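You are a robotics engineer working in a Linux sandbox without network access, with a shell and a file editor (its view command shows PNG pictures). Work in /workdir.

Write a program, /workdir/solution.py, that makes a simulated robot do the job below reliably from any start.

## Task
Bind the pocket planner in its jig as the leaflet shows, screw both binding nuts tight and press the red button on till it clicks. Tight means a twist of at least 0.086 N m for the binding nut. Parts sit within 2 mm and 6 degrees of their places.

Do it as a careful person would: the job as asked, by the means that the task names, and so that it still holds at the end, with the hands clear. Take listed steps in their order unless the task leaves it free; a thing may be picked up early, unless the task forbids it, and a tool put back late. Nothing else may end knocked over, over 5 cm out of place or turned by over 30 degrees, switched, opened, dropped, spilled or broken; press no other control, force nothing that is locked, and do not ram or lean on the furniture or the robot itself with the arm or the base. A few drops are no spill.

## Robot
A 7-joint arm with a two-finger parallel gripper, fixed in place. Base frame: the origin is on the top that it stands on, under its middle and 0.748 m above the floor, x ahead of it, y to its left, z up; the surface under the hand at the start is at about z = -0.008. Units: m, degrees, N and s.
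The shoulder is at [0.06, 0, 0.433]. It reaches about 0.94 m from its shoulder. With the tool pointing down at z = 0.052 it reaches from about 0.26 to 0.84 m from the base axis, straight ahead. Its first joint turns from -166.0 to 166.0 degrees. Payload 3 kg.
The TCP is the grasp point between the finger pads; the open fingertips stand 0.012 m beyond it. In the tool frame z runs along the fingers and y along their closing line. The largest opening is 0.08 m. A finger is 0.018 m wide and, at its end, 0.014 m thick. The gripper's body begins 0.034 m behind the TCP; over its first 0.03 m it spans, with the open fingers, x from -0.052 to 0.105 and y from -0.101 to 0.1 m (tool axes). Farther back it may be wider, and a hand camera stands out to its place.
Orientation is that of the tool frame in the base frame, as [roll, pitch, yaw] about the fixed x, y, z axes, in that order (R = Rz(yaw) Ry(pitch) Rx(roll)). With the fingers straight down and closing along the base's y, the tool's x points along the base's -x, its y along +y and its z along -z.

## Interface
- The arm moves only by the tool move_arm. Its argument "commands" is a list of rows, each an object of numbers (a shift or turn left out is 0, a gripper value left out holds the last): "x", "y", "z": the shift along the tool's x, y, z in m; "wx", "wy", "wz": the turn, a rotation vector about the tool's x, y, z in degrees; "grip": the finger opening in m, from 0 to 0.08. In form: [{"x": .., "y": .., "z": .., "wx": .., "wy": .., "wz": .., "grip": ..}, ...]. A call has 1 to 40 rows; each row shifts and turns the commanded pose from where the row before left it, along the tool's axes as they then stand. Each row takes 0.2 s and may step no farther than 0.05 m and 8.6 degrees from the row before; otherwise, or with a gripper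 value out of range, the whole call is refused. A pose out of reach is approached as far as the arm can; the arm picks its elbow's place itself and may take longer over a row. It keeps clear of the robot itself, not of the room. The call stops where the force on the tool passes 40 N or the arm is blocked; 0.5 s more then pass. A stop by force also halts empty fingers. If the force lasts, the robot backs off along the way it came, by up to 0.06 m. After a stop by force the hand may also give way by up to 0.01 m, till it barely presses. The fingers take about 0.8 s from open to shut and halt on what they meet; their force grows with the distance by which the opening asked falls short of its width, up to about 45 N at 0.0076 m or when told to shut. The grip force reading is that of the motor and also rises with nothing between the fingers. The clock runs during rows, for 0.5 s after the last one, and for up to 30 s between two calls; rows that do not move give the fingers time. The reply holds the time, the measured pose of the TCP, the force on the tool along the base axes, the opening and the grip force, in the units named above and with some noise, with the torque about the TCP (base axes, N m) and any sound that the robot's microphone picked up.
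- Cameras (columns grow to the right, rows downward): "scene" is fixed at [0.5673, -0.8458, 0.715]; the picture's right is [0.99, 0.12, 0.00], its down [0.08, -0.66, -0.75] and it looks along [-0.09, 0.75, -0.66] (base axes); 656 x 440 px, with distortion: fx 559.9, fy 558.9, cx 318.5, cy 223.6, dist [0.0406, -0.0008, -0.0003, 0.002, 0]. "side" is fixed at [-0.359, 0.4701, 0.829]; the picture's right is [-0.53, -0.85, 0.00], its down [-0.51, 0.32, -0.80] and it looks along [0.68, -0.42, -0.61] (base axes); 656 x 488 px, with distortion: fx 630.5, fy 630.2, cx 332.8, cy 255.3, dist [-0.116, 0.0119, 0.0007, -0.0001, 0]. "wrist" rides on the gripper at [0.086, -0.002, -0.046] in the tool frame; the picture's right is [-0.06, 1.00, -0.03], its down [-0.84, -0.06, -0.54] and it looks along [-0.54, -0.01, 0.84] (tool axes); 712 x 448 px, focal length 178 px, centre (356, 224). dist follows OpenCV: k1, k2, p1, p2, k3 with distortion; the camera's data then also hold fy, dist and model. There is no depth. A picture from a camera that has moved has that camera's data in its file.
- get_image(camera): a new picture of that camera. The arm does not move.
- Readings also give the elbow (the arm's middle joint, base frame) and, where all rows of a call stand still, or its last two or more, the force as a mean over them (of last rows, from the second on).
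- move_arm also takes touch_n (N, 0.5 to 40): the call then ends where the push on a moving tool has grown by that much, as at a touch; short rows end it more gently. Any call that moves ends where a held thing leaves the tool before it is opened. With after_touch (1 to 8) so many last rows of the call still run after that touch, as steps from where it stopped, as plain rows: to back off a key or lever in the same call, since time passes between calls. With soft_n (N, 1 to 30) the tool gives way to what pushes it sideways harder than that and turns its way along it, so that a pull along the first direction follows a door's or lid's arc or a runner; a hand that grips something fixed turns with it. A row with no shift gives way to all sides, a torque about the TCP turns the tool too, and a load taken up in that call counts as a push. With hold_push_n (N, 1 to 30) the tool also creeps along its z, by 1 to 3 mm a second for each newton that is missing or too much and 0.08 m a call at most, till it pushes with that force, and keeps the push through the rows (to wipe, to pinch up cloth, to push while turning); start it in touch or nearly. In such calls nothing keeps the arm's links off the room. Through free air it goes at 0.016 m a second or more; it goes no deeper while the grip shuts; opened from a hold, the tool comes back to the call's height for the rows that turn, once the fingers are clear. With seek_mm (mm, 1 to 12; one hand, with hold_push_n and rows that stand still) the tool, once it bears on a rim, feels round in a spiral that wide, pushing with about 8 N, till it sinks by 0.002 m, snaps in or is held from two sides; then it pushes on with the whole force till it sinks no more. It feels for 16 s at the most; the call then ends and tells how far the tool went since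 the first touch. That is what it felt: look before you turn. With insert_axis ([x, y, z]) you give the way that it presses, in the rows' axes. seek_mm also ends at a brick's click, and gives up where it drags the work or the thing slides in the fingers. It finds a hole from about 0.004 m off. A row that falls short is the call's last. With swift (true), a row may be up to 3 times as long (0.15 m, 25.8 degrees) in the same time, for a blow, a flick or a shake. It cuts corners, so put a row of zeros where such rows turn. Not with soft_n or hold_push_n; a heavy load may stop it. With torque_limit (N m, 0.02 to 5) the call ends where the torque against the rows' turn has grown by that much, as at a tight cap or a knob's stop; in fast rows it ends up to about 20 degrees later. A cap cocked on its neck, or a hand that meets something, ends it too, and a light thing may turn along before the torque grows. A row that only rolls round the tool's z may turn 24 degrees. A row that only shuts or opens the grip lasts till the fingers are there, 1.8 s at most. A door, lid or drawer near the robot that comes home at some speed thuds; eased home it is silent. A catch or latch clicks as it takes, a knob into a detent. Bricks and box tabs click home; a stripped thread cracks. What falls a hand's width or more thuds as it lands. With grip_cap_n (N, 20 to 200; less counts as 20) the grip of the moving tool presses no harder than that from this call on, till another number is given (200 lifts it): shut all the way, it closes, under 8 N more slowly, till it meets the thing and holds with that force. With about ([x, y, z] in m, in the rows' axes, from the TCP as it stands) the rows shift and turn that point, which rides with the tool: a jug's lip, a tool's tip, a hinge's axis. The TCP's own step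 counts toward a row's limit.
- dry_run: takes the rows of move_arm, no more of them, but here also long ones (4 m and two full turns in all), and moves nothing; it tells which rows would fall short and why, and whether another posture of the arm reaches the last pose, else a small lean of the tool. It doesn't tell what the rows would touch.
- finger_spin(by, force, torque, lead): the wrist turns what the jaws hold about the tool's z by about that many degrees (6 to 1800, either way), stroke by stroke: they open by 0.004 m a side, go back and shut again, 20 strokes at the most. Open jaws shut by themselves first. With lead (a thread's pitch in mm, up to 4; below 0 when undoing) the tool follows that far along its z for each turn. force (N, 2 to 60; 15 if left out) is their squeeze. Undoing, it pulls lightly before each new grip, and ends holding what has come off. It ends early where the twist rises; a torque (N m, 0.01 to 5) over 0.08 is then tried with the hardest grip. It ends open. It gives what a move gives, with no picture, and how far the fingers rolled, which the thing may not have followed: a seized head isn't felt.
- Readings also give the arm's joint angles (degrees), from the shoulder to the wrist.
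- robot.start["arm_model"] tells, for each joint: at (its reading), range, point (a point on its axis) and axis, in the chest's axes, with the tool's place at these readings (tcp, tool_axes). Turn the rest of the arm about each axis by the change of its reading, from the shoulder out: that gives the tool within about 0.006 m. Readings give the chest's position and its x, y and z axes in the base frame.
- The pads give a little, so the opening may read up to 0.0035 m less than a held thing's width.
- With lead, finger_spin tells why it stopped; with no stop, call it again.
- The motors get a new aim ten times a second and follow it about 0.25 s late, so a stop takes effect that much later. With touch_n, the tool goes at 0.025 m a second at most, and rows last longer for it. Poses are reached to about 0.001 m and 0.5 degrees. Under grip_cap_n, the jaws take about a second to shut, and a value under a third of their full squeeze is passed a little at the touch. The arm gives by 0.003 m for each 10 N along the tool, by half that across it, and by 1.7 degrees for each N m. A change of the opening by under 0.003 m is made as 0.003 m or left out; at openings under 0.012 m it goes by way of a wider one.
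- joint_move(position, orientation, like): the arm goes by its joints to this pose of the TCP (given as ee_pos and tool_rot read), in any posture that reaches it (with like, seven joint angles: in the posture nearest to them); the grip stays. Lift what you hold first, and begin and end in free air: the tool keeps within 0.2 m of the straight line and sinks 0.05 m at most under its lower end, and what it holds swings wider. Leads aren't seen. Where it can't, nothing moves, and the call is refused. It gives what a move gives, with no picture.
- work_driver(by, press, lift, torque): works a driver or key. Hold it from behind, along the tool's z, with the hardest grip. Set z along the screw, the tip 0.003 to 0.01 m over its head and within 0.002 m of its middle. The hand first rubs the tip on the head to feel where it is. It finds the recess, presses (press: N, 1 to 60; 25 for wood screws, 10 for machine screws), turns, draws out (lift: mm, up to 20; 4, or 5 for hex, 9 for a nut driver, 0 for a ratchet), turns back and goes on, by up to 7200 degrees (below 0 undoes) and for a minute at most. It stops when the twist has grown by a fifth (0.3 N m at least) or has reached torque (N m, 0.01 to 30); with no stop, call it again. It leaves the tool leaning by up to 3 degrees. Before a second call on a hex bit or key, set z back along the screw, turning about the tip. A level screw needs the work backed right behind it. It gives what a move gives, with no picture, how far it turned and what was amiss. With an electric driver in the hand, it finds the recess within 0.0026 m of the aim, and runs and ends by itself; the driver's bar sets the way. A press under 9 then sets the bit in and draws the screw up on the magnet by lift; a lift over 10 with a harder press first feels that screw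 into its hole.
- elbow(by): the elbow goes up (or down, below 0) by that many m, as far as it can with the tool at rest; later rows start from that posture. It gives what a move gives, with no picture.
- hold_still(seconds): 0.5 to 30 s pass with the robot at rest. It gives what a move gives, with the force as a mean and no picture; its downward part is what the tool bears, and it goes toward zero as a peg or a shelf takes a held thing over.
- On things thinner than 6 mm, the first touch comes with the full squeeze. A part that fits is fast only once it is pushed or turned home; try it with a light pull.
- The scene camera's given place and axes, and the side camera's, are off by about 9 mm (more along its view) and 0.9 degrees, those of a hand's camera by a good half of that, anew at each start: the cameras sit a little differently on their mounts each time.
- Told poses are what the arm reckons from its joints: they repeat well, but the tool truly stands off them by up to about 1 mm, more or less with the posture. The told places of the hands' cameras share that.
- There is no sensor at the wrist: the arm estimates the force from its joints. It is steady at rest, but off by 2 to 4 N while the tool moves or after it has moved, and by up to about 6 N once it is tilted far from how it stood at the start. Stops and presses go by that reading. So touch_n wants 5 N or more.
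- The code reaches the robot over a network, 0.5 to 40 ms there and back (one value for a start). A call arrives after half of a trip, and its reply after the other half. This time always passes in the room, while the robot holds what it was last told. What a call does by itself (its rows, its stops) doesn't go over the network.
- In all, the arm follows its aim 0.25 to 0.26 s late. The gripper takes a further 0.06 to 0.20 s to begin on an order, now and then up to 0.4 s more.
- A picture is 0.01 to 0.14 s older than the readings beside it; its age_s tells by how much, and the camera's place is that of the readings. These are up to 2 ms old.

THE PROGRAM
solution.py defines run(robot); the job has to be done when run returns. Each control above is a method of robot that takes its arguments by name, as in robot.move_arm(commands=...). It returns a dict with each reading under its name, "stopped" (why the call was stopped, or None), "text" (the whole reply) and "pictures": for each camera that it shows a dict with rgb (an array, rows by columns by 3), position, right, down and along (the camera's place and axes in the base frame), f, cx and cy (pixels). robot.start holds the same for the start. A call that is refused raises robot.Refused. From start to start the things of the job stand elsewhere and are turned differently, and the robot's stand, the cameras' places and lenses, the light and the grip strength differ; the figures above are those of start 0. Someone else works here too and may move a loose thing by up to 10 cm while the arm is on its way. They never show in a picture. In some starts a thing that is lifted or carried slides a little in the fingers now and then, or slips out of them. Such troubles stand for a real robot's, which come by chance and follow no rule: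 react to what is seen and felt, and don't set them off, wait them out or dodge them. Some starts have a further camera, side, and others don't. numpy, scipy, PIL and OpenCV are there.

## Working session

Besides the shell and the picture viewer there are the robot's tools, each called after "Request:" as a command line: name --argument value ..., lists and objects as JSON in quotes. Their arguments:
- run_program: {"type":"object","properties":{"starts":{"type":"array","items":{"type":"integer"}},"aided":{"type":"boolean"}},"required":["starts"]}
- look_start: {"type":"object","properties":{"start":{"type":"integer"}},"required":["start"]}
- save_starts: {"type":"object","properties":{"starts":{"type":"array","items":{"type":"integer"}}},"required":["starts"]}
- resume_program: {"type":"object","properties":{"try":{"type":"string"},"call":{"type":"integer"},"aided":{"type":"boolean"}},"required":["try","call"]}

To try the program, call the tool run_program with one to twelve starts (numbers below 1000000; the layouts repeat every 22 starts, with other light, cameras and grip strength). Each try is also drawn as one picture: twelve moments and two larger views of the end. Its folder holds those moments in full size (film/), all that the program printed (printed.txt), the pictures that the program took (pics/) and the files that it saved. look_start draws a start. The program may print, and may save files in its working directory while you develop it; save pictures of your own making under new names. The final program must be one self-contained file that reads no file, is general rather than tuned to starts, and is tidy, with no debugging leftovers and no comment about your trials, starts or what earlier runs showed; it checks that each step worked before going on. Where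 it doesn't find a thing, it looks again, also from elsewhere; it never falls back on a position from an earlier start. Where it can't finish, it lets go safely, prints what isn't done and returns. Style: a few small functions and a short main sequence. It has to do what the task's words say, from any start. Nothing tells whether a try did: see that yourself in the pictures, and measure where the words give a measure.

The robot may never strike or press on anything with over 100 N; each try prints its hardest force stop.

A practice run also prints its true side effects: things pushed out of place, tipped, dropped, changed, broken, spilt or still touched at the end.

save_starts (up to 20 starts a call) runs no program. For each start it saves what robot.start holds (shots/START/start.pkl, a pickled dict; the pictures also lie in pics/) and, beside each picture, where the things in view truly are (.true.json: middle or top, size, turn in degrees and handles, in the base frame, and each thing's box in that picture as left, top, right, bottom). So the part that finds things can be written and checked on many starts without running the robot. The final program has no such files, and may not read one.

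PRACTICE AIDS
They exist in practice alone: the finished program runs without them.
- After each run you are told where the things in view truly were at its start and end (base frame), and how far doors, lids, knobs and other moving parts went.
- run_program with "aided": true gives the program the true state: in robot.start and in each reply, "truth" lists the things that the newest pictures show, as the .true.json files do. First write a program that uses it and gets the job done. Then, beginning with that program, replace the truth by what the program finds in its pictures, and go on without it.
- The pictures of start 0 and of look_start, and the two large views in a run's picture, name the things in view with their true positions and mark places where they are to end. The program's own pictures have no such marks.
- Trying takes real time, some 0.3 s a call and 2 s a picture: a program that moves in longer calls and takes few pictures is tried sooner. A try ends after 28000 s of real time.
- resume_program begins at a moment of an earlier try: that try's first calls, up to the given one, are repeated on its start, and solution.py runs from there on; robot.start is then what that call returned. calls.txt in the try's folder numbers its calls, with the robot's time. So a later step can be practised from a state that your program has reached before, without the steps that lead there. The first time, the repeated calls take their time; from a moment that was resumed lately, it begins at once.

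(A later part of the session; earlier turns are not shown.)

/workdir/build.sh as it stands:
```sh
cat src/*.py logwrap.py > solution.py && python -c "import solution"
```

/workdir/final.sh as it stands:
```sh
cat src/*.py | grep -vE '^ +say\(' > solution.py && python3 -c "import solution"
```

```bash
cd /workdir && cat src/30*
```

```text
# ---------------------------------------------------------------- seeing

class Calibration:
    """How the hand camera truly sits, and how many metres a model's millimetre is."""

    def __init__(self):
        self.mount, self.mm = np.eye(4), 0.001


class View:
    """A picture and its camera; `blocks` are corner sets of what hides the scene in it."""

    def __init__(self, picture, calibration, blocks=()):
        self.rgb, self.focal, self.calibration = picture["rgb"], picture["f"], calibration
        self.centre = np.array([picture["cx"], picture["cy"]]) - 0.5
        self.told = shift(*picture["position"])
        axes = np.c_[picture["right"], picture["down"], picture["along"]]
        self.told[:3, :3] = Rotation.from_matrix(axes).as_matrix()
        self.light = cv2.GaussianBlur((self.rgb.astype(np.float32) / 255) ** 2.2, (0, 0), 0.6)
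        self.hidden = np.pad(np.zeros_like(self.rgb[3:-3, 3:-3, 0]), 3, constant_values=1)
        for corners in blocks:
            self.paint(self.hidden, corners, 5)

    @property
    def pose(self):
        return self.told @ self.calibration.mount

    def pixels(self, points):
        local = apply(inv(self.pose), points)
        return local[..., :2] / np.maximum(local[..., 2:], 0.005) * self.focal + self.centre

    def rays(self, pixels):
        return unit(at_height((pixels - self.centre) / self.focal, 1)) @ self.pose[:3, :3].T

    def paint(self, mask, points, rim):
        hull = cv2.convexHull(np.round(self.pixels(points)).astype(np.int32))
        cv2.fillConvexPoly(mask, hull, 1)
        cv2.polylines(mask, [hull], True, 1, rim)

    def silhouette(self, things, rim):
        """A mask of some things, each a model and its pose."""
        mask = np.zeros_like(self.hidden)
        for model, pose in things:
            for prism in model:
                self.paint(mask, apply(pose, prism_corners(prism) * self.calibration.mm), rim)
        return mask

    def without(self, things, rim=3):
        view = copy(self)
        view.hidden = self.hidden | self.silhouette(things, rim)
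        return view


def sample(image, pixels, how=cv2.INTER_CUBIC):
    grid = pixels.astype(np.float32).reshape(len(pixels), -1, 2)
    values = cv2.remap(image, grid, None, how, borderMode=cv2.BORDER_REPLICATE)
    return values.reshape(pixels.shape[:-1] + image.shape[2:])


def prism_edges(view, prism, frame):
    """Rows of point, direction and doubt (pixels) along the edges that face the camera."""
    eye = apply(inv(frame), place(view.pose))
    corners, height = prism.outline, prism.top - prism.bottom
    sides = np.roll(corners, -1, 0) - corners
    faces = ((eye[:2] - corners) * sides[:, ::-1]) @ [1, -1] > 0
    counts = np.maximum(norm(sides, axis=1) // 2.5, 1).astype(int)
    side = np.repeat(np.arange(len(sides)), counts)
    spots = corners[side] + sides[side] * np.concatenate([(np.arange(n) + 0.5) / n for n in counts])[:, None]
    top, bottom = at_height(spots, prism.top), at_height(spots, prism.bottom)
    along = at_height(unit(sides[side]), 0)
    wall = abs(unit(np.cross(top - eye, along))[:, 2]) * height * view.focal / norm(top - eye, axis=1)
    wall *= faces[side]
    if not prism.solid:
        exits = spots + (eye[:2] - spots) * height / eye[2] - corners.mean(0)
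        wall *= norm(exits, axis=1) < norm(spots - corners.mean(0), axis=1)
    wide, sharp = wall > 3, np.zeros(len(wall))
    rows = [np.c_[top, along, sharp][wide | (wall == 0) & (faces[side] | (eye[2] > prism.top))],
            np.c_[bottom, along, sharp][wide],
            np.c_[(top + bottom) / 2, along, wall / 2][~wide & (wall > 0)]]
    for i in np.nonzero(faces != np.roll(faces, 1))[0] if wall.max() > 6 and prism.solid else ():
        rows += [[[*corners[i], z, 0, 0, 1, 0]] for z in np.arange(prism.bottom + 2, prism.top - 1, 2)]
    return np.vstack(rows)


def model_edges(view, model, pose):
    """The unhidden edge points of a model: places, directions, doubts and prism numbers."""
    prisms = list(enumerate(model))[::-1]
    if (inv(pose) @ view.pose)[2, 3] < 0:
        pose = pose @ turn(x=180)
        prisms = [(number, prism._replace(bottom=-prism.top, top=-prism.bottom)) for number, prism in prisms[::-1]]
    frame = pose @ scaled(view.calibration.mm)
    hidden, rows = view.hidden.copy(), []
    for number, prism in prisms:
        edges = prism_edges(view, prism, frame)
        if len(edges):
            edges = edges[sample(hidden, view.pixels(apply(frame, edges[:, :3])), cv2.INTER_NEAREST) == 0]
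        rows.append(at_height(edges, number))
        if prism.solid:
            view.paint(hidden, apply(frame, prism_corners(prism)), 3)
    rows = np.vstack(rows)
    return apply(frame, rows[:, :3]), rows[:, 3:6] @ pose[:3, :3].T, rows[:, 6], rows[:, 7]


def prism_corners(prism):
    return np.vstack([at_height(prism.outline, z) for z in (prism.bottom, prism.top)])


def find_edges(view, points, directions, reach):
    """Seek each edge across its direction: unit normals, offsets (NaN for none) and contrasts."""
    pixels = view.pixels(points)
    along = unit(view.pixels(points + 1e-4 * directions) - pixels)
    across, steps = along[:, ::-1] * [-1, 1], np.arange(-reach - 1, reach + 1.1, 0.5)
    line = pixels[:, None] + across[:, None] * steps[:, None]
    before, middle, after = (sample(view.light, line + k * along[:, None]) for k in (-1, 0, 1))
    profile = np.maximum(before + middle + after, 0) / 3
    slope = profile[:, 2:] - profile[:, :-2]
    rise, level = norm(slope, axis=2), profile[:, 2:-2].mean(2) + 0.004
    left, peak, right = rise[:, :-2], rise[:, 1:-1], rise[:, 2:]
    strength = peak / level ** 0.55
    good = (peak >= left) & (peak > right) & (strength > 0.03) & (peak > norm(after - before, axis=2)[:, 2:-2])
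    merit = good * np.sqrt(strength) * np.exp(-0.5 * (steps[2:-2] / reach) ** 2)
    best = np.arange(len(points)), merit.argmax(1)
    offsets = steps[2:-2] + 0.25 * (left - right) / np.minimum(left - 2 * peak + right, -1e-9)
    contrast = np.tanh(2 * slope[:, 1:-1].mean(2) / level)
    return across, np.where(good[best], offsets[best], np.nan), contrast[best]


def edge_equations(view, model, pose, reach):
    """Rows of: slopes by pose (6), camera mount (6), scale and glare; offset, doubt, prism."""
    points, directions, doubts, numbers = model_edges(view, model, pose)
    if not len(points):
        return np.zeros((0, 17))
    across, offsets, contrast = find_edges(view, points, directions, reach)
    local, arms = apply(inv(view.pose), points), points - place(pose)
    pull = np.c_[across, -(across * local[:, :2]).sum(1) / local[:, 2]] * view.focal / local[:, 2:]
    world = pull @ view.pose[:3, :3].T
    return np.c_[world, np.radians(np.cross(arms, world)), -pull, np.radians(np.cross(pull, local)),
                 (arms * world).sum(1), -contrast, offsets + 0.1 * contrast, doubts, numbers]


Fit = namedtuple("Fit", "pose body detail whole")


def fit(views, model, pose, rise=0.01, tilt=0.0, grow=0.0, reach=6, calibrate=False):
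    """Fit a model to the views. `rise`, `tilt` and `grow` say how unsure its height, level and size are.

    The result tells which share of the edges was found: of its body, of its details and of the whole.
    """
    calibration = views[0].calibration
    freedom = np.r_[0.02, 0.02, rise, tilt, tilt, 20, np.repeat([0.005, 1], 3) * calibrate, grow, 0.1]
    total = np.zeros(14)
    for span in np.round(2 * np.geomspace(reach, 1.5, 6)) / 2:
        rows = np.vstack([edge_equations(view, model, pose, span) for view in views])
        found = rows[np.isfinite(rows[:, 14])]
        slopes, offsets, step = found[:, :14] * freedom, found[:, 14], np.zeros(14)
        for spread in np.geomspace(span, span / 5, 5):
            weighted = slopes.T / (spread ** 2 + found[:, 15] ** 2 + (offsets - slopes @ step) ** 2) / 4
            step = np.linalg.solve(weighted @ slopes + np.eye(14), weighted @ offsets - total)
        total[:13] += step[:13]
        step = step * freedom
        pose = shift(*place(pose) + step[:3]) @ turn(*step[3:6]) @ shift(*-place(pose)) @ pose
        if calibrate:
            calibration.mount = calibration.mount @ shift(*step[6:9]) @ turn(*step[9:12])
            calibration.mm *= 1 + step[12]
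        else:
            pose = pose @ scaled(1 + step[12])
    hits = abs(rows[:, 14] - rows[:, 13] * step[13]) < 0.65 + rows[:, 15] + 0.0002 * norm(rows[:, :3], axis=1)
    body = rows[:, 16] == 0
    return Fit(pose, *(hits[some].sum() / max(some.sum(), 20) for some in (body, ~body, body | ~body)))


def edge_field(view, plane, steps):
    """The edges on a grid in a plane, as complex numbers with doubled angles."""
    points = apply(plane, np.stack([*np.meshgrid(steps, steps), np.zeros((len(steps),) * 2)], -1))
    pixels = view.pixels(points)
    shade = cv2.GaussianBlur(np.log(sample(view.light, pixels, cv2.INTER_LINEAR) + 0.01), (0, 0), 1)
    slope = cv2.Sobel(shade, -1, 1, 0) + 1j * cv2.Sobel(shade, -1, 0, 1)
    slope = (slope - 0.6 * slope.mean(2, keepdims=True)) ** 2
    return slope.sum(2) / (abs(slope).sum(2) + 0.05) * (sample(view.hidden, pixels, cv2.INTER_NEAREST) == 0)


def search(view, model, plane, radius, count):
    """The poses on a plane, within `radius` of its origin, at which the model's outline matches best."""
    mm, body = view.calibration.mm, model[0]
    size = norm(body.outline, axis=1).max()
    half = int(np.clip(size / 1.6, 10, 50))
    pitch = size * mm / half
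    steps = np.arange(-radius - size * mm, radius + size * mm, pitch)
    field = edge_field(view, plane @ shift(z=body.top * mm), steps)
    field = np.dstack([field.real, field.imag]).astype(np.float32)
    outline = body.outline @ [1, 1j] * mm / pitch
    sides = np.roll(outline, -1) - outline
    spots = outline + sides * np.linspace(0.05, 0.95, 24)[:, None]
    yaws, scores = np.arange(0, 180 if len(outline) == 4 else 1, 3), []
    for spin in np.exp(1j * np.radians(yaws)):
        kernel, cells = np.zeros((2 * half + 1,) * 2, complex), np.round(spots * spin) + half * (1 + 1j)
        np.add.at(kernel, (cells.imag.astype(int), cells.real.astype(int)), -(sides * spin / abs(sides)) ** 2)
        kernel = np.dstack([kernel.real, kernel.imag]).astype(np.float32) / spots.size
        scores.append(cv2.matchTemplate(field, kernel, cv2.TM_CCORR))
    best, which = np.max(scores, 0), np.argmax(scores, 0)
    peaks = np.argwhere((best == cv2.dilate(best, np.ones((7, 7)))) & (best > 0.25))
    peaks = sorted(map(tuple, peaks), key=lambda peak: -best[peak])[:count]
    return [plane @ shift(steps[j + half], steps[i + half]) @ turn(z=yaws[which[i, j]]) for i, j in peaks]


def quality(found):
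    return found.body + found.detail


def tints_at(view, points):
    """The tint at each point, NaN where it is hidden."""
    pixels = view.pixels(points)
    shade = np.log(sample(view.light, pixels, cv2.INTER_LINEAR) + 0.01)
    tints = np.stack([shade[..., 0] - shade[..., 1], shade[..., 2] - shade[..., 1], shade.max(-1) / 4], -1)
    return np.where(sample(view.hidden, pixels, cv2.INTER_NEAREST)[..., None], np.nan, tints)


def sheet_tint(view, pose):
    """The tint of a sheet's face, and how patchy the face is."""
    face = at_height(list(product(range(-12, 21, 4), range(-42, 43, 6))), 2) * view.calibration.mm
    tints = tints_at(view, apply(pose, face))
    tints = tints[np.isfinite(tints[:, 0])]
    if len(tints) < len(face) / 2:
        return np.zeros(3), np.inf
    tint = np.median(tints, 0)
    return tint, np.percentile(norm((tints - tint)[:, :2], axis=1), 70) / (1 + norm(tint[:2]))


def see_tab(view, pose):
    """Where along its end a divider has its tab."""
    across = np.arange(-28, 29)
    tints = tints_at(view, apply(pose, np.c_[across, 0 * across - 54, 0 * across] * view.calibration.mm))
    unlike = np.nan_to_num(norm(tints - sheet_tint(view, pose)[0], axis=1), nan=1)
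    return int(across[5 + np.convolve(unlike, np.ones(11), "valid").argmin()])


def see_sheets(views, plane, radius):
    """Fits and tints of the sheets in some distant views, each sheet once."""
    seen, kept = [], []
    for view in views:
        for guess in search(view, PAGE, plane, radius, 24):
            found = max((fit([view], DIVIDER, pose, tilt=4, reach=3) for pose in both_ways([guess])), key=quality)
            seen.append((found, *sheet_tint(view, found.pose)))
    for found, tint, patchy in sorted(seen, key=lambda entry: -quality(entry[0]) - entry[0].body):
        if found.body > 0.7 and patchy < 0.2 and all(apart(found.pose, f.pose) > 0.03 for f, _ in kept):
            kept.append((found, tint))
    return kept


def distinctness(views, model, pose):
    """How well colour alone tells the model's silhouette from what is round it, from 0 to 1."""
    scores = []
    for view in views:
        mask = view.silhouette([(model, pose)], 1)
        near = np.nonzero(cv2.dilate(mask, np.ones((7, 7))) > view.hidden)
        if not 30 < mask[near].sum() < len(near[0]) - 30:
            return 0
        shade = np.log(view.light[near] + 0.003)
        shade -= shade.mean(0)
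        scores.append((shade @ np.linalg.lstsq(shade, mask[near], rcond=None)[0]).std() / mask[near].std())
    return np.mean(scores)


def plainness(view, model, found):
    """How plainly a fit shows in a view, by its edges and by its colour, from 0 to 2."""
    return found.whole + distinctness([view], model, found.pose)


def on_rim(views, model, spot):
    """The pose near the spot in which a round model, lying on its rim, stands out best."""
    def pose(x):
        return shift(*spot + 0.003 * x[:3]) @ turn(z=30 * x[3]) @ turn(x=90) @ shift(z=-0.006)

    starts = [np.eye(5, 4) + [0, 0, 0, yaw] for yaw in range(0, 12, 2)]
    ends = [minimize(lambda x: -distinctness(views, model, pose(x)), start[0], method="Nelder-Mead",
                     options={"initial_simplex": start, "maxfev": 80}) for start in starts]
    return pose(min(ends, key=lambda end: end.fun).x)


def shows_bore(views, pose):
    """Whether the upper face of a fitting has a dark spot."""
    face = middle(pose) + at_height(list(product(np.linspace(-0.004, 0.004, 9), repeat=2)), 0.004)
    dark, usual = np.percentile([sample(view.light, view.pixels(face))[:, 0] + 0.002 for view in views], (10, 55), 1)
    return (dark / usual).mean() < 0.55


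def see_fittings(views, planes, radius):
    """Colours and poses of the nuts and buttons in two views, be they upright, upside down or on their rims."""
    seen, tried, kept = [], [], []
    for view, plane in product(views, planes):
        for guess, flip in product(search(view, [rod((0, 0), 8.2, 0, 3)], plane, radius, 5), (0, 1)):
            red = tints_at(view, apply(guess, [(0.005, 0, 0.003), (-0.005, 0, 0.003)]))[:, 0].mean() > 1.2
            part = BUTTON if red else NUT
            found = fit(views, part.model, guess @ turn(x=180 * flip) @ shift(z=-0.007), reach=4)
            edges = found.whole + 0.08 * flip - 0.5 * (flip != shows_bore(views, found.pose))
            seen.append((edges, distinctness(views, part.model, found.pose), part, found.pose))
    for edges, distinct, part, pose in sorted(seen, key=lambda entry: -entry[0] - 2 * entry[1]):
        if distinct > 0.6 and all(apart(pose, other) > 0.014 for other in tried):
            tried.append(pose)
            lying = on_rim(views, part.model, middle(pose)) if edges < 0.7 else pose
            say('    fitting', part.colour, place(pose) * 1e3, slant(pose), edges, distinct, distinctness(views, part.model, lying), bearing(lying[:3, 2]))
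            if distinctness(views, part.model, lying) > max(distinct + 0.03, 0.8):
                kept.append((part.colour, lying))
            elif edges + distinct > 1.4 or edges > 0.45 and distinct > 0.8:
                kept.append((part.colour, pose))
    return kept


def stereo_points(first, second):
    """Where the features that two views share are."""
    sift = cv2.SIFT_create(contrastThreshold=0.02)
    (spots, looks), (twins, twin_looks) = (sift.detectAndCompute(v.rgb, 1 - v.hidden) for v in (first, second))
    pairs = [a for a, b in cv2.BFMatcher().knnMatch(looks, twin_looks, k=2) if a.distance < 0.8 * b.distance]
    rays = first.rays(np.array([spots[pair.queryIdx].pt for pair in pairs]))
    others = second.rays(np.array([twins[pair.trainIdx].pt for pair in pairs]))
    base, normals = place(second.pose) - place(first.pose), np.cross(rays, others)
    depths = (np.cross(base, others) * normals).sum(1) / (normals ** 2).sum(1)
    return (place(first.pose) + rays * depths[:, None])[(abs(unit(normals) @ base) < 0.003) & (depths > 0.1)]


def leaning_plane(points, desk):
    """The leaning plane that holds the most points: origin on the desk, y up it, z out of its face."""
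    a, b, c = points[np.random.default_rng(0).integers(len(points), size=(3, 1000))]
    normals = unit(np.cross(b - a, c - a))
    near = (abs(((points[:, None] - a) * normals).sum(2)) < 0.004) & (abs(abs(normals[:, 2]) - 0.5) < 0.3)
    face = points[near[:, near.sum(0).argmax()]]
    if len(face) < 20:
        return None
    normal = np.linalg.svd(face - face.mean(0))[2][2]
    normal *= np.sign(normal[2])
    pose = shift(*face.mean(0)) @ turn(z=bearing(normal) + 90) @ turn(x=np.degrees(np.arccos(normal[2])))
    return pose @ shift(y=(desk - pose[2, 3]) / pose[2, 1])


def read_dividers(views, leaflet):
    """The colours that steps 4, 6, 8, 10 and 12 add after the cover of step 2, or None if they can't be read."""
    steps = np.array([(0, 0.248), (0.142, 0.248), (-0.142, 0.159), (0, 0.159), (0.142, 0.159), (-0.142, 0.248)])
    patches = (steps[:, None] + list(product((-0.005, 0, 0.005), repeat=2))).reshape(-1, 2)
    paper = apply(leaflet, at_height(list(product(np.arange(-0.1, 0.1, 0.01), np.arange(0.1, 0.28, 0.01))), 0))
    whites = [np.nanmedian(tints_at(view, paper), 0) for view in views]
    inks, readings = np.exp(1j * np.radians(list(INKS.values()))), {}
    for size, y in product(np.arange(0.8, 1.21, 0.025), np.arange(-0.012, 0.013, 0.004)):
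        points = apply(leaflet, [at_height(patches * size + (x, y), 0) for x in np.arange(-0.2, 0.25, 0.004)])
        hues = np.nan_to_num([tints_at(view, points) - white for view, white in zip(views, whites)]) @ [1, 1j, 0]
        costs = abs((hues / np.maximum(abs(hues), 0.8)).reshape(len(views), -1, 6, 9, 1) - inks).mean(3)
        for cost in costs.min(0):
            order = tuple(linear_sum_assignment(cost[:5, :5])[1])
            readings[order] = min(readings.get(order, 1), cost[range(6), [*order, 5]].mean())
    order = min(readings, key=readings.get)
    best, second = sorted([*readings.values(), 1])[:2]
    say('read', round(best, 2), round(second, 2), np.array(order))
    return [DIVIDERS[index] for index in order] if best < min(0.4, second - 0.1) else None
```

```bash
cd /workdir && cat logwrap.py; sed -n 1,110p src/60*; cat src/45*; grep -n "NUT\|BUTTON\|SMALL_TRAY" src/20*; grep -n "def middle" -A4 src/*
```

```text
# ---- development logging (not part of the final program)
import pickle as _pk, traceback as _tb, time as _tm
_T0, _CAP = [0], 100 * 60
class _Abort(Exception): pass
np.set_printoptions(suppress=True, linewidth=200, precision=2)
_LOG, _TXT = [], []
def say(*a):
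    if a[0] in ('==', 'TROUBLE', 'GIVEUP', '  drag', 'END'): a += ('@%.1fm cpu %.1fm' % ((_tm.time() - _T0[0]) / 60, _tm.process_time() / 60),)
    _TXT.append('[%d] ' % len(_LOG) + ' '.join('%.4g' % x if isinstance(x, float) else str(x) for x in a))
class _Spy:
    def __init__(s, r):
        s.r, s.start, s.Refused = r, r.start, r.Refused
        _LOG.append(('start', {}, r.start))
    def __getattr__(s, n):
        def f(**k):
            if _tm.time() - _T0[0] > _CAP or _tm.process_time() > _CAP or len(_LOG) > 3000: raise _Abort('time cap')
            o = getattr(s.r, n)(**k); _LOG.append((n, k, o))
            if o.get('stopped'): say('   STOP', n, o['stopped'][:150], o.get('ft_force'))
            if o.get('heard'): say('   SOUND', o['heard'])
            return o
        return f
def truth_now(name, near=(0, 0, 0)):
    for n, k, o in reversed(_LOG):
        c = [t for t in o.get('truth') or [] if t['name'] == name]
        if c: return min(c, key=lambda t: norm(np.array(t['centre']) - near))
_run = run
def run(robot):
    _LOG.clear(); _TXT.clear(); _T0[0] = _tm.time()
    try: _run(_Spy(robot))
    except Exception: say(_tb.format_exc()); print(_tb.format_exc()[-300:])
    say('END')
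    open('log.txt', 'w').write('\n'.join(_TXT) + '\n'); _pk.dump(_LOG, open('log.pkl', 'wb'))
def err(a, b):
    d = inv(b) @ a; return np.r_[place(d) * 1e3, rotvec(d)]
# ---------------------------------------------------------------- stacking the sheets

# A grasp pinches a width at a spot (in the sheet's millimetres, z from its face), with the hand at three angles.
Grasp = namedtuple("Grasp", "spot width side lean roll")
MARGIN, BITE, AISLE = 0.008, 0.0035, 300


def grasps(stances, rolls):
    """Ways to pinch a sheet across its width, the plainest first. A stance is an offset and a lean toward one end."""
    ways = {(side, end * offset, -end * lean * side // 90, sign * roll)
            for side, (offset, lean), roll, end, sign in product((-90, 90), stances, rolls, (1, -1), (1, -1))}
    ways = sorted(ways, key=lambda way: (way[0] / 180 + abs(np.array(way[1:])) @ [0.09, 0.14, 0.5], way))
    return [Grasp((0, offset, 0), 56, side, lean, roll) for side, offset, lean, roll in ways]


def handles(view, sheet, pose):
    """Ways to pinch a sheet by a post, by its stud or by its tab."""
    if sheet.model is BACK:
        ways = product((0, 20, -20, 40, -40, 55), range(-180, 180, 45), POSTS)
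        return [Grasp((*post, 18), 5, side, lean, 0) for lean, side, post in ways]
    if sheet.model is FRONT:
        return [Grasp((*STUD, 2.5), 6, side, 0, 0) for side in range(-90, 270, 30)]
    ways = product((0, 10, 20), (0, 4, -4), (-90, 90)) if sheet.model is DIVIDER else ()
    return [Grasp((see_tab(view, pose), -60.5, 0), 11, side, -lean * side // 90, roll) for lean, roll, side in ways]


NEAT_STANCES = [(0, 0), (12, 0), (23, 0), (23, 10), (23, 20)]
NEAT_GRASPS = grasps(NEAT_STANCES, (0, 4, 8))
ROUGH_GRASPS = grasps(NEAT_STANCES + [(42, 0), (42, 10), (42, 20), (42, 35)], (0, 4, 8, 13))
DITHER = np.array([(0, 0), (0, 0), (1, 0), (-0.5, 0.9), (-0.5, -0.9), (0, 0), (-1, 0), (0.5, 0.9), (0.5, -0.9),
                   (1.5, 0.9), (-1.5, 0.9), (0, -1.7), (0, 1.7), (1.5, -0.9), (-1.5, -0.9)]) * 0.0007


class Handler:
    """What the handling of all parts has in common."""

    def __init__(self, work):
        self.work, self.arm, self.origin, self.smooth, self.blocked = work, work.arm, None, True, []

    def span(self, width):
        """The opening with which the fingers go round something of this width."""
        return width * self.work.mm + MARGIN

    def pinch(self, part, hand, narrowest, widest):
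        """Go down to the pose by feel and shut the fingers on a part; false if they are blocked."""
        if self.arm.try_move(hand @ shift(z=-0.012), step=0.005, rest=2, touch_n=9):
            self.arm.feel(hand)
        if self.arm.pose[2, 3] - hand[2, 3] > 0.0028:
            say('    blocked', (self.arm.pose[2, 3] - hand[2, 3]) * 1e3)
            self.blocked.append(hand)
            self.arm.try_move(hand @ shift(z=-0.03))
            return False
        self.origin = self.arm.aim
        if not narrowest < self.arm.grip(0) / self.work.mm < widest:
            self.blocked.append(hand)
            self.arm.grip(widest * self.work.mm)
            raise Trouble(f"the fingers missed the {part.name}")
        self.blocked.clear()
        return True

    def look_down(self, part, held):
        """Measure the held part and the jig, going higher if the jig isn't where it was."""
        for rise in 0.05, 0.12, None:
            view = self.arm.look()
            held = self.see_held(view, part, held)
            if self.work.see_jig(view):
                return held
            if rise:
                self.work.carry(hand_at(place(self.arm.aim) + [0, 0, rise], heading(self.arm.aim), 150 * rise))
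        raise Trouble("the jig is not to be seen")

    def put_down(self, hand):
        if apart(self.arm.aim, hand) > 0.003:
            self.work.carry(raised(hand, 0.012))
        self.arm.feel(hand)
        self.release()

    def release(self):
        self.arm.grip(self.arm.reply["opening"] + MARGIN)
        self.arm.try_move(raised(self.arm.aim, 0.045), step=0.02)

    def let_go(self):
        """Lay what is still held back where it came from, or else on what is below it."""
        for back in True, False:
            with suppress(Trouble):
                if self.arm.holds():
                    self.put_down(self.origin if back and self.origin is not None else raised(self.arm.aim, -0.2))
        self.arm.grip(max(self.arm.reply["opening"], 0.025))

    def persist(self, part, attempt, done):
        """Repeat an attempt until it is found done; a lost part is sought first where the hand last had it."""
        for _ in range(6):
            try:
                say('==', part.name)
                self.origin, self.smooth = None, False
                attempt()
                self.smooth = True
            except (Trouble, self.arm.robot.Refused) as trouble:
                say('TROUBLE', trouble)
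                print(f"{part.name}: {trouble}")
                self.let_go()
            last = level_at(self.arm.pose, self.work.desk + 0.03)
            if done():
                return
            if self.origin is not None:
                self.work.loose.insert(0, (part.colour, last))
        raise Trouble(f"the {part.name} is not in its place")


class Stacker(Handler):
# ---------------------------------------------------------------- room on the desk

# A sheet is dragged by pressing on a spot and pulling (both in its own millimetres), or swivelled by an angle.
Drag = namedtuple("Drag", "press pull spin", defaults=[0])
PRESSES = list(product((0, -19, 19), (0, -38, 38)))
CELL, CELLS, TIP_RADIUS, DRAG_LAG, SWIVEL_OPENING = 5, 35, 9, 2, 0.07
SLOPES = np.tan(np.radians(np.arange(-45, 46, 3)))
TILTS = np.array(list(product(SLOPES, repeat=2)))


class Ground:
    """The heights of some things on the desk, each a model and its pose."""

    def __init__(self, desk, things, mm):
        self.mm, self.grid = mm, np.full((3000, 3000), desk, np.float32)
        tops = [apply(pose, at_height(prism.outline, prism.top) * mm) for model, pose in things for prism in model]
        for top in sorted(tops, key=lambda top: top[:, 2].mean()):
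            cv2.fillPoly(self.grid, [np.column_stack(self.cells(top)[::-1])], top[:, 2].mean())

    def cells(self, points):
        return tuple(np.round(1000 * points[..., axis] + 1500).astype(np.int32) % len(self.grid) for axis in (0, 1))

    def gaps(self, pose, points):
        """How far some points of a posed thing are above the ground."""
        points = apply(pose, points)
        return points[..., 2] - self.grid[self.cells(points)]

    def lows(self, pose):
        """How low a sheet's middle can lie with each of the TILTS, over each cell of a grid round its pose."""
        x, y = CELL * (np.indices((2 * CELLS + 1,) * 2) - CELLS)
        lows = -self.gaps(levelled(pose), np.dstack([x, y, 0 * x]) * self.mm) / self.mm
        tilt = inv(levelled(pose)) @ pose
        under = (abs(x) < 28 * tilt[0, 0]) & (abs(y) < 50 * tilt[1, 1])
        lows[under] = np.minimum(lows, -(x * tilt[0, 2] + y * tilt[1, 2]) / tilt[2, 2])[under]
        lows = np.pad(lows[1:-1, 1:-1], 1, constant_values=999).astype(np.float32)
        for half, axis in (49.7, -1), (27.75, -2):
            lows = np.array([np.max([np.roll(lows, -k, axis) - float(slope) * k * CELL for k in range(-n, n + 1)], 0)
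                             for slope, n in zip(SLOPES, (half / np.hypot(1, SLOPES) / CELL).astype(int))])
        return lows.reshape(-1, *x.shape)

    def drags(self, pose, possible):
        """Steady poses to which a sheet can be dragged, the easiest first, each with the first drag of the way."""
        lows = self.lows(pose)
        efforts, rests = dict(drag_efforts(lows)), np.degrees(np.arctan(TILTS[lows.argmin(0)]))
        queue, reached = [(0, CELLS, CELLS, ())], np.full(lows.shape[1:], np.inf)
        while queue:
            effort, i, j, first = heappop(queue)
            if effort > reached[i, j]:
                continue
            if first and norm(rests[i, j]) < 20 and abs(rests[i - 1:i + 2, j - 1:j + 2] - rests[i, j]).max() < 4:
                spot = np.array([CELL * (i - CELLS), CELL * (j - CELLS), lows[:, i, j].min()]) * self.mm
                yield levelled(pose) @ shift(*spot) @ turn(rests[i, j, 1], -rests[i, j, 0]), first
            for (press, (di, dj)), costs in efforts.items():
                total = effort + 6
                for n in range(1, 9):
                    total += costs[i + (n - 1) * di, j + (n - 1) * dj]
                    drag = first or Drag(press, (n * di * CELL, n * dj * CELL))
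                    if total == np.inf:
                        break
                    if n > 1 and total < reached[i + n * di, j + n * dj] and (first or possible(drag)):
                        reached[i + n * di, j + n * dj] = total
                        heappush(queue, (total, i + n * di, j + n * dj, drag))

    def swivels(self, pose, possible):
        """Poses to which a level sheet can be swivelled, each with its drag."""
        rim = at_height(list(product(range(-27, 28, 6), range(-49, 50, 7))), 0) * self.mm
        for spin in (20, -20, 35, -35, 50, -50) if slant(pose) < 3 else ():
            gap = min(self.gaps(spun(pose, part * spin), rim).min() for part in (0.25, 0.5, 0.75, 1))
            if gap > -0.003 and possible(Drag((0, 0), (0, 0), spin)):
                yield spun(pose, 0.8 * spin), Drag((0, 0), (0, 0), spin)


def drag_efforts(lows):
    """For each press and direction, the effort of a step from each cell; endless where the sheet would catch."""
    (i, j), sines = np.indices(lows.shape[1:]), TILTS / np.hypot(1, TILTS)
    for press in PRESSES:
        pressed = lows + (sines @ press + TIP_RADIUS * norm(sines, axis=1))[:, None, None]
        tilt, height = pressed.argmin(0), pressed.min(0)
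        steep = norm(TILTS[tilt], axis=2)
        for way in set(product((-1, 0, 1), repeat=2)) - {(0, 0)}:
            ahead = (i + way[0]) % len(i), (j + way[1]) % len(j)
            uphill = np.maximum(TILTS[tilt] @ way, 0)
            catches = lows[(tilt, *ahead)] - lows[tilt, i, j] > CELL * uphill + 2
            catches |= (steep[ahead] > 0.6) & (uphill > 0.2)
            risk = 6 * cv2.blur(catches.astype(float), (3, 3)) + 3 * steep + 40 * uphill + norm(press) / 150
            yield (press, way), np.where(catches, np.inf, norm(way) + risk + np.maximum(height - height[ahead] - 3, 0))


def in_vain(drag, start, pose):
    """Whether a drag has left a sheet near its start and far short of its aim."""
    moved = inv(levelled(start)) @ pose
    done, aim = np.r_[1000 * place(moved)[:2], heading(moved)], np.r_[drag.pull, drag.spin]
    return norm(done) < 30 and abs(slant(start) - slant(pose)) < 8 and done @ aim < 0.55 * aim @ aim


43:TRAY, SMALL_TRAY = tray(132.5, 142.5, 33) + [slab(16, 36, 8, 16, riser) for riser in RISERS], tray(70, 24.5, 26)
50:NUT = Part("binding nut", "brass", [hole((0, 0), 2.3, 0), rod((0, 0), 4.8, 0, 2.5), rod((0, 0), 8.15, 2.5, 11.3)])
51:BUTTON = Part("button", "red", [hole((0, 0), 3.2, 0), rod((0, 0), 7.9, 0, 7), rod((0, 0), 6.5, 9, 9)])
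src/20_models.py:33:def middle(fitting):
src/20_models.py-34-    """The middle of a nut or button at this pose."""
src/20_models.py-35-    return apply(fitting, (0, 0, 0.006))
src/20_models.py-36-
src/20_models.py-37-
```

```bash
cd /workdir && sh build.sh && sed -i 's/len(_LOG) > 3000/len(_LOG) > 640/' solution.py && grep -c "> 640" solution.py
```

```text
1
```

Request:
run_program --starts '[4424]'

```text
start 4424: the program ran to its end; ended at 1285 s after 640 calls; force stops 0; side effects: pl block0 is still touched; pl pages was pushed out of place; picture: runs/052_start4424/film.png
truly, at the start (base frame, m): binding jig middle [0.47, 0.03, 0.012], turned -139.0 degrees; back cover middle [0.467, 0.334, 0.027], turned -121.0 degrees; page block middle [0.721, 0.276, 0.012], turned -141.0 degrees; pink divider middle [0.336, -0.148, 0.01], turned -106.0 degrees; page block middle [0.193, -0.192, 0.012], turned 81.0 degrees; purple divider middle [0.237, -0.035, 0.01], turned -105.0 degrees; page block middle [0.59, 0.179, 0.012], turned -146.0 degrees; green divider middle [0.219, -0.109, 0.01], turned 80.0 degrees; page block middle [0.651, 0.227, 0.012], turned 30.0 degrees; yellow divider middle [0.362, -0.076, 0.01], turned -109.0 degrees; page block middle [0.578, 0.327, 0.012], turned 25.0 degrees; orange divider middle [0.316, -0.227, 0.01], turned -115.0 degrees; front cover middle [0.64, 0.379, 0.013], turned 22.0 degrees; binding nut middle [0.383, 0.166, 0.008], turned 2.0 degrees; binding nut middle [0.301, 0.139, 0.008], turned 143.0 degrees; cover button middle [0.345, 0.168, 0.007], turned 74.0 degrees
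truly, at the end (base frame, m): binding jig middle [0.47, 0.03, 0.012], turned -139.0 degrees; back cover middle [0.47, 0.03, 0.047], turned -139.0 degrees; page block middle [0.47, 0.03, 0.053], turned -139.0 degrees; pink divider middle [0.466, 0.034, 0.032], turned -139.0 degrees; page block middle [0.469, 0.031, 0.047], turned -139.0 degrees; purple divider middle [0.467, 0.033, 0.038], turned -139.0 degrees; page block middle [0.47, 0.03, 0.03], turned -139.0 degrees; green divider middle [0.467, 0.033, 0.044], turned -139.0 degrees; page block middle [0.47, 0.03, 0.035], turned -139.0 degrees; yellow divider middle [0.467, 0.034, 0.05], turned -138.0 degrees; page block middle [0.469, 0.031, 0.041], turned -139.0 degrees; orange divider middle [0.316, -0.227, 0.01], turned -115.0 degrees; front cover middle [0.798, 0.169, 0.013], turned -64.0 degrees; binding nut middle [0.383, 0.166, 0.008], turned 2.0 degrees; binding nut middle [0.301, 0.139, 0.008], turned 143.0 degrees; cover button middle [0.345, 0.168, 0.007], turned 74.0 degrees
pink divider: it slipped out of the fingers
page block: it slipped out of the fingers
page block: it slipped out of the fingers
page block: it slipped out of the fingers
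~^^^^^^^^^^^^^^^^
  File "solution.py", line 1897, in f
    if _tm.time() - _T0[0] > _CAP or _tm.process_time() > _CAP or len(_LOG) > 640: raise _Abort('time cap')
                                                                                   ^^^^^^^^^^^^^^^^^^^^^^^^
<run_path>._Abort: time cap
```

```bash
cd /workdir && sh final.sh && md5sum solution.py old/final_050.py; grep -E "cal |tray|leaflet" runs/052_start4424/log.txt | head -20; grep -E "TROUBLE|STOP|== " runs/052_start4424/log.txt | grep -v "touch" | cut -c1-160 | head -40; cat mkresume.py; cat dv.py tmp/dv.py 2>/dev/null | head -70
```

```text
75d74a270b59c35a04f1846eaf7ecb2b  solution.py
75d74a270b59c35a04f1846eaf7ecb2b  old/final_050.py
[25] cal 1.06 [469.8   29.51  24.4 ] [-0.41 -2.86 -3.  ] [-0.37  0.44 -0.77] [0.98 0.99 0.97 0.95 0.97 0.96 0.26 0.25 0.06 0.1  0.05 0.12]
[35] leaflet 567 (np.float64(-127.07254436192383), np.float64(29.732128252851858), array([-0.13, -0.13,  0.03]))
[35]     tray [-3.11 -1.91 -0.87] 0.8515 0.8236 0.6339
[35]     tray [-0.88 -0.11 -0.62] 0.8495 0.8255 0.5232
[35]     tray [-279.29  419.69   -6.2 ] 0.8499 0.8919 0.5
[46]     tray 0 [-2.44 -8.14 -0.02] 0.6365 0.3411
[46]     tray 2 [67.92 12.84 89.42] 0.5808 0.2105
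[76]     tray 0 [2.38 7.34 0.04] 0.6974 0.1691
[76]     tray 2 [-49.44  68.02  89.5 ] 0.5855 0.1926
[99]     tray 0 [-0.5   0.71 -0.02] 0.582 0.6125
[99]     tray 2 [-44.22 -48.55  90.09] 0.8215 0.373
[138]   drag tray 2 (0, 0) [ 41.21 -37.65 -90.09] 0.005 [-0.2, 1.0, 0.2] [-0.   19.82]
[145]     tray 1 [-1.24 -3.82 -0.02] 0.7428 0.5297
[177]     tray 1 [ 1.12  2.28 -0.3 ] 0.5706 0.5766
[211]     tray 0 [ 3.95 67.14  1.6 ] 0.1623 0.1
[211]     tray 2 [-0.91  0.87  0.46] 0.6453 0.6479
[240]     tray 1 [-0.32 -0.12 -0.08] 0.7375 0.7312
[253]     tray 1 [ 0.08  0.16 -0.09] 0.7133 0.7043
[293]     tray 0 [-10.76  82.45 -88.13] 0.2513 0.04462
[293]     tray 2 [-109.27  -57.98  -88.31] 0.2075 0
[12]    STOP move_arm stopped in row 25: the force on the tool changed by as much as was asked; the commanded pose now lies on the row's line, as far along as t
[13]    STOP move_arm stopped in row 3: the force on the tool changed by as much as was asked; the commanded pose now lies on the row's line, as far along as th
[35] == back cover @1.1m cpu 0.5m
[71] == page block @1.8m cpu 0.5m
[86]    STOP move_arm stopped in row 9: the force on the tool changed by as much as was asked; the commanded pose now lies on the row's line, as far along as th
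[119]    STOP move_arm stopped in row 15: the force on the tool changed by as much as was asked; the commanded pose now lies on the row's line, as far along as 
[121]    STOP move_arm stopped in row 27: the force on the tool changed by as much as was asked; the commanded pose now lies on the row's line, as far along as 
[140] == pink divider @3.4m cpu 0.6m
[157]    STOP move_arm stopped in row 7: the held thing left the tool; the commanded pose is now the measured one [0.5, -0.6, -1.0]
[157] TROUBLE it slipped out of the fingers @3.7m cpu 0.6m
[164] == pink divider @3.8m cpu 0.6m
[198] == page block @4.5m cpu 0.6m
[235] == purple divider @5.1m cpu 0.7m
[248]    STOP move_arm stopped in row 8: the force on the tool changed by as much as was asked; the commanded pose now lies on the row's line, as far along as t
[274] == page block @5.8m cpu 0.7m
[303]    STOP move_arm stopped in row 17: the held thing left the tool; the commanded pose is now the measured one [2.0, 1.1, -1.3]
[303] TROUBLE it slipped out of the fingers @7.7m cpu 1.8m
[312]    STOP move_arm stopped in row 28: the force on the tool changed by as much as was asked; the commanded pose now lies on the row's line, as far along as 
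[315]    STOP move_arm stopped in row 5: the force on the tool changed by as much as was asked; the commanded pose now lies on the row's line, as far along as t
[316]    STOP move_arm stopped in row 3: the force on the tool changed by as much as was asked; the commanded pose now lies on the row's line, as far along as t
[317] == green divider @8.5m cpu 1.8m
[350] == page block @9.5m cpu 1.8m
[395]    STOP move_arm stopped in row 15: the force on the tool changed by as much as was asked; the commanded pose now lies on the row's line, as far along as 
[402] == yellow divider @11.9m cpu 2.7m
[427] == page block @12.5m cpu 2.7m
[572]    STOP move_arm stopped in row 4: the held thing left the tool; the commanded pose is now the measured one [1.6, 1.0, -0.3]
[572] TROUBLE it slipped out of the fingers @18.3m cpu 5.6m
[579] == page block @18.4m cpu 5.6m
[601]    STOP move_arm stopped in row 5: the held thing left the tool; the commanded pose is now the measured one [1.7, -0.3, -0.2]
[601] TROUBLE it slipped out of the fingers @18.8m cpu 5.7m
[608] == page block @18.9m cpu 5.7m
import sys,pickle,glob,numpy as np
jig,leaf,loose,trays,tints,mm,mount,P,e=pickle.load(open(f'tmp/B_{sys.argv[1]}.pkl','rb'))
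k=[i for i,x in enumerate(loose) if x[0]=='cover'][0];loose.pop(k);loose.insert(0,('cover',e))
s=''.join(open(f).read() for f in sorted(glob.glob('src/*.py')))
s+=f'''
def _survey(self):
    A=np.array
    self.jig,self.leaflet=A({jig.tolist()}),A({leaf.tolist()})
    self.loose=[(c,A(p)) for c,p in {[(c,p.tolist()) for c,p in loose]}]
    self.trays=list(zip((TRAY,TRAY,SMALL_TRAY),A({[p.tolist() for m,p in trays]})))
    self.tints={{c:A(t) for c,t in {[(c,t.tolist()) for c,t in tints.items()]}}}
    self.arm.calibration.mm,self.arm.calibration.mount={float(mm)},A({mount.tolist()})
    return DIVIDERS
Workplace.survey=_survey
_steps=steps
steps=lambda w,o: list(_steps(w,o))[:1]
'''+open('logwrap.py').read()
open('solution.py','w').write(s)
"""offline helpers: loads src/*.py into this namespace"""
import glob,pickle,time,sys,json,os
for _f in sorted(glob.glob('/workdir/src/[0-8]*.py')): exec(compile(open(_f).read(),_f,'exec'))
say=print
np.set_printoptions(suppress=True,linewidth=200,precision=3)
def toolT(r):
    T=shift(*r['ee_pos']);T[:3,:3]=Rotation.from_euler('xyz',r['tool_rot'],degrees=True).as_matrix();return T
def hblocks(T,w):
    B=[[(x,s*(w/2+y),z) for x in(-.0095,.0095) for y,z in((0,.012),(.014,.012),(0,-.04),(.028,-.04))] for s in(1,-1)]
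    B.append(list(product((-.03,.02),(-.1,.1),(-.033,-.04))))
    return [apply(T,b) for b in B]
def mkview(l,cal): return View(l[1]['pictures']['wrist'],cal,hblocks(toolT(l[0]),l[0]['opening']))
def overlay(v,items,k=2,box=None):
    im=cv2.resize(v.rgb[...,::-1],None,fx=k,fy=k,interpolation=cv2.INTER_CUBIC);U=[]
    for model,pose in items:
        P,Dn,db,nu=model_edges(v,model,pose)
        if not len(P): continue
        _,off,_=find_edges(v,P,Dn,1.5)
        for u,o,d in zip(v.pixels(P),off,db):
            U.append(u);cv2.circle(im,tuple(np.round(((u+.5)*k-.5)*16).astype(int)),12,(0,255,0) if abs(o)<.9+d else (255,0,255),-1,cv2.LINE_AA,4)
    if box:
        c=(np.min(U,0)+np.max(U,0))/2*k if U else np.array(im.shape[1::-1])/2
        im=cv2.getRectSubPix(im,box,tuple(np.round(c)+.5))
    return im
def sheet(ims,cols,out='tmp/a.png'):
    h=max(i.shape[0] for i in ims);w=max(i.shape[1] for i in ims)
    ims=[np.pad(i,((0,h-i.shape[0]),(0,w-i.shape[1]),(0,0))) for i in ims];ims+=[ims[0]*0]*(-len(ims)%cols)
    cv2.imwrite(out,np.vstack([np.hstack(ims[i:i+cols]) for i in range(0,len(ims),cols)]))
def load(run):
    return pickle.load(open(sorted(glob.glob(f'/workdir/runs/{run}*'))[0]+'/log.pkl','rb'))
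def lastpose(L,i):
    while 'ee_pos' not in L[i][2] or L[i][0]=='dry_run': i-=1
    return L[i][2]
def lview(L,i,cal):
    while L[i][0]!='get_image': i-=1
    v=mkview((lastpose(L,i),L[i][2]),cal);v.tool=toolT(lastpose(L,i));return v
def err(a,b):
    d=inv(b)@a; return np.r_[place(d)*1e3,rotvec(d)].round(2)
def state(run):
    st=eval([l for l in open(sorted(glob.glob(f'/workdir/runs/{run}*'))[0]+'/log.txt') if 'STATE' in l][0].split('STATE ')[1])
    c=Calibration();c.mount=np.array(st[3]);c.mm=st[4];return c,np.array(st[0])
def crop(v,p,k=5,w=56):
    u=v.pixels(np.array(p));im=cv2.resize(v.rgb[...,::-1],None,fx=k,fy=k,interpolation=cv2.INTER_CUBIC)
    return cv2.getRectSubPix(im,(w*k,w*k),tuple(np.round(u*k)+.5))
def calwork(run):
    st=eval([l for l in open(f'/workdir/runs/{run}/log.txt') if '] CAL' in l][0].split('CAL ')[1])
    class A: calibration=Calibration()
    w=Workplace(A);w.jig,w.leaflet,w.seat,A.calibration.mount=map(np.array,st[:4]);A.calibration.mm=st[4];return w
def logidx(run,key): return [int(l[1:l.index(']')]) for l in open(f'/workdir/runs/{run}/log.txt') if l[0]=='[' and key in l]
def dwork(d):
    class A: calibration=Calibration()
    A.calibration.mm,A.calibration.mount=d['mm'],d['mount'];w=Workplace(A);w.jig=d['jig'];return w
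def leaf(w,views):
    points = np.vstack([stereo_points(*pair) for pair in zip(views, views[1:])])
    points = points[(points[:, 2] > w.desk + 0.05) & (norm(points - place(w.jig), axis=1) < 0.5)]
    w.leaflet=leaning_plane(points, w.desk);return w.leaflet
def surveyed(run,L=None):
    """Workplace as after take_stock (jig pose re-fitted from the calibration views), and the 9 views"""
    L=L or load(run);run=os.path.basename(sorted(glob.glob(f'/workdir/runs/{run}*'))[0])
    st=eval([l for l in open(f'runs/{run}/log.txt') if '] st ' in l][0].split('] st ')[1])
    c=Calibration();c.mount=np.array(st[3]);c.mm=st[4]
    class A: calibration=c
    w=Workplace(A);w.jig,w.leaflet=np.array(st[0]),np.array(st[1])
    i=logidx(run,'stock')[0];V=[lview(L,k,c) for k in [k for k in range(i) if L[k][0]=='get_image'][-9:]]
    w.see_jig(V[1]);w.take_stock(V[-3:]);return w,V
def quiet(): globals()['say']=lambda *a:0
def dsurvey(d):
    w=dwork(d);V=[mkview(l,w.arm.calibration) for l in d['cal']+d['over']];leaf(w,V[6:9])
    w.jig=facing(max((fit(V[:2],JIG,g,rise=0) for g in search(V[0],JIG,w.jig,.02,3)),key=quality).pose,w.leaflet)
    assert w.take_stock(V[6:]);return w,V
```

Request:
run_program --starts '[229]'

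```text
start 229: the program ran to its end; ended at 1268 s after 581 calls; force stops 0; side effects: none; picture: runs/053_start229/film.png
truly, at the start (base frame, m): binding jig middle [0.362, 0.383, 0.012], turned 16.0 degrees; back cover middle [0.201, 0.297, 0.032], turned -147.0 degrees; page block middle [0.019, 0.421, 0.015], turned 15.0 degrees; pink divider middle [0.661, 0.475, 0.013], turned -154.0 degrees; page block middle [0.106, 0.425, 0.015], turned 5.0 degrees; purple divider middle [0.517, 0.302, 0.013], turned -164.0 degrees; page block middle [0.187, 0.434, 0.015], turned -167.0 degrees; green divider middle [0.49, 0.44, 0.013], turned -171.0 degrees; page block middle [0.025, 0.283, 0.015], turned -157.0 degrees; yellow divider middle [0.573, 0.453, 0.013], turned -160.0 degrees; page block middle [0.688, 0.34, 0.015], turned 162.0 degrees; orange divider middle [0.609, 0.312, 0.013], turned 160.0 degrees; front cover middle [0.116, 0.289, 0.016], turned 19.0 degrees; binding nut middle [0.33, 0.243, 0.01], turned -111.0 degrees; binding nut middle [0.408, 0.241, 0.01], turned -118.0 degrees; cover button middle [0.361, 0.233, 0.009], turned 73.0 degrees
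truly, at the end (base frame, m): binding jig middle [0.363, 0.383, 0.012], turned 16.0 degrees; back cover middle [0.363, 0.383, 0.042], turned 16.0 degrees; page block middle [0.363, 0.383, 0.043], turned 16.0 degrees; pink divider middle [0.365, 0.379, 0.03], turned 16.0 degrees; page block middle [0.363, 0.383, 0.032], turned 16.0 degrees; purple divider middle [0.364, 0.38, 0.035], turned 16.0 degrees; page block middle [0.363, 0.383, 0.027], turned 16.0 degrees; green divider middle [0.364, 0.38, 0.04], turned 16.0 degrees; page block middle [0.363, 0.383, 0.048], turned 16.0 degrees; yellow divider middle [0.364, 0.379, 0.045], turned 16.0 degrees; page block middle [0.363, 0.384, 0.038], turned 16.0 degrees; orange divider middle [0.364, 0.379, 0.051], turned 16.0 degrees; front cover middle [0.363, 0.383, 0.054], turned 16.0 degrees; binding nut middle [0.354, 0.351, 0.059], turned 112.0 degrees; binding nut middle [0.339, 0.405, 0.059], turned -11.0 degrees; cover button middle [0.373, 0.386, 0.058], turned 85.0 degrees
The planner is bound.
```

```bash
cd /workdir && md5sum solution.py old/final_050.py runs/053_start229/solution.py
```

```text
75d74a270b59c35a04f1846eaf7ecb2b  solution.py
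75d74a270b59c35a04f1846eaf7ecb2b  old/final_050.py
75d74a270b59c35a04f1846eaf7ecb2b  runs/053_start229/solution.py
```

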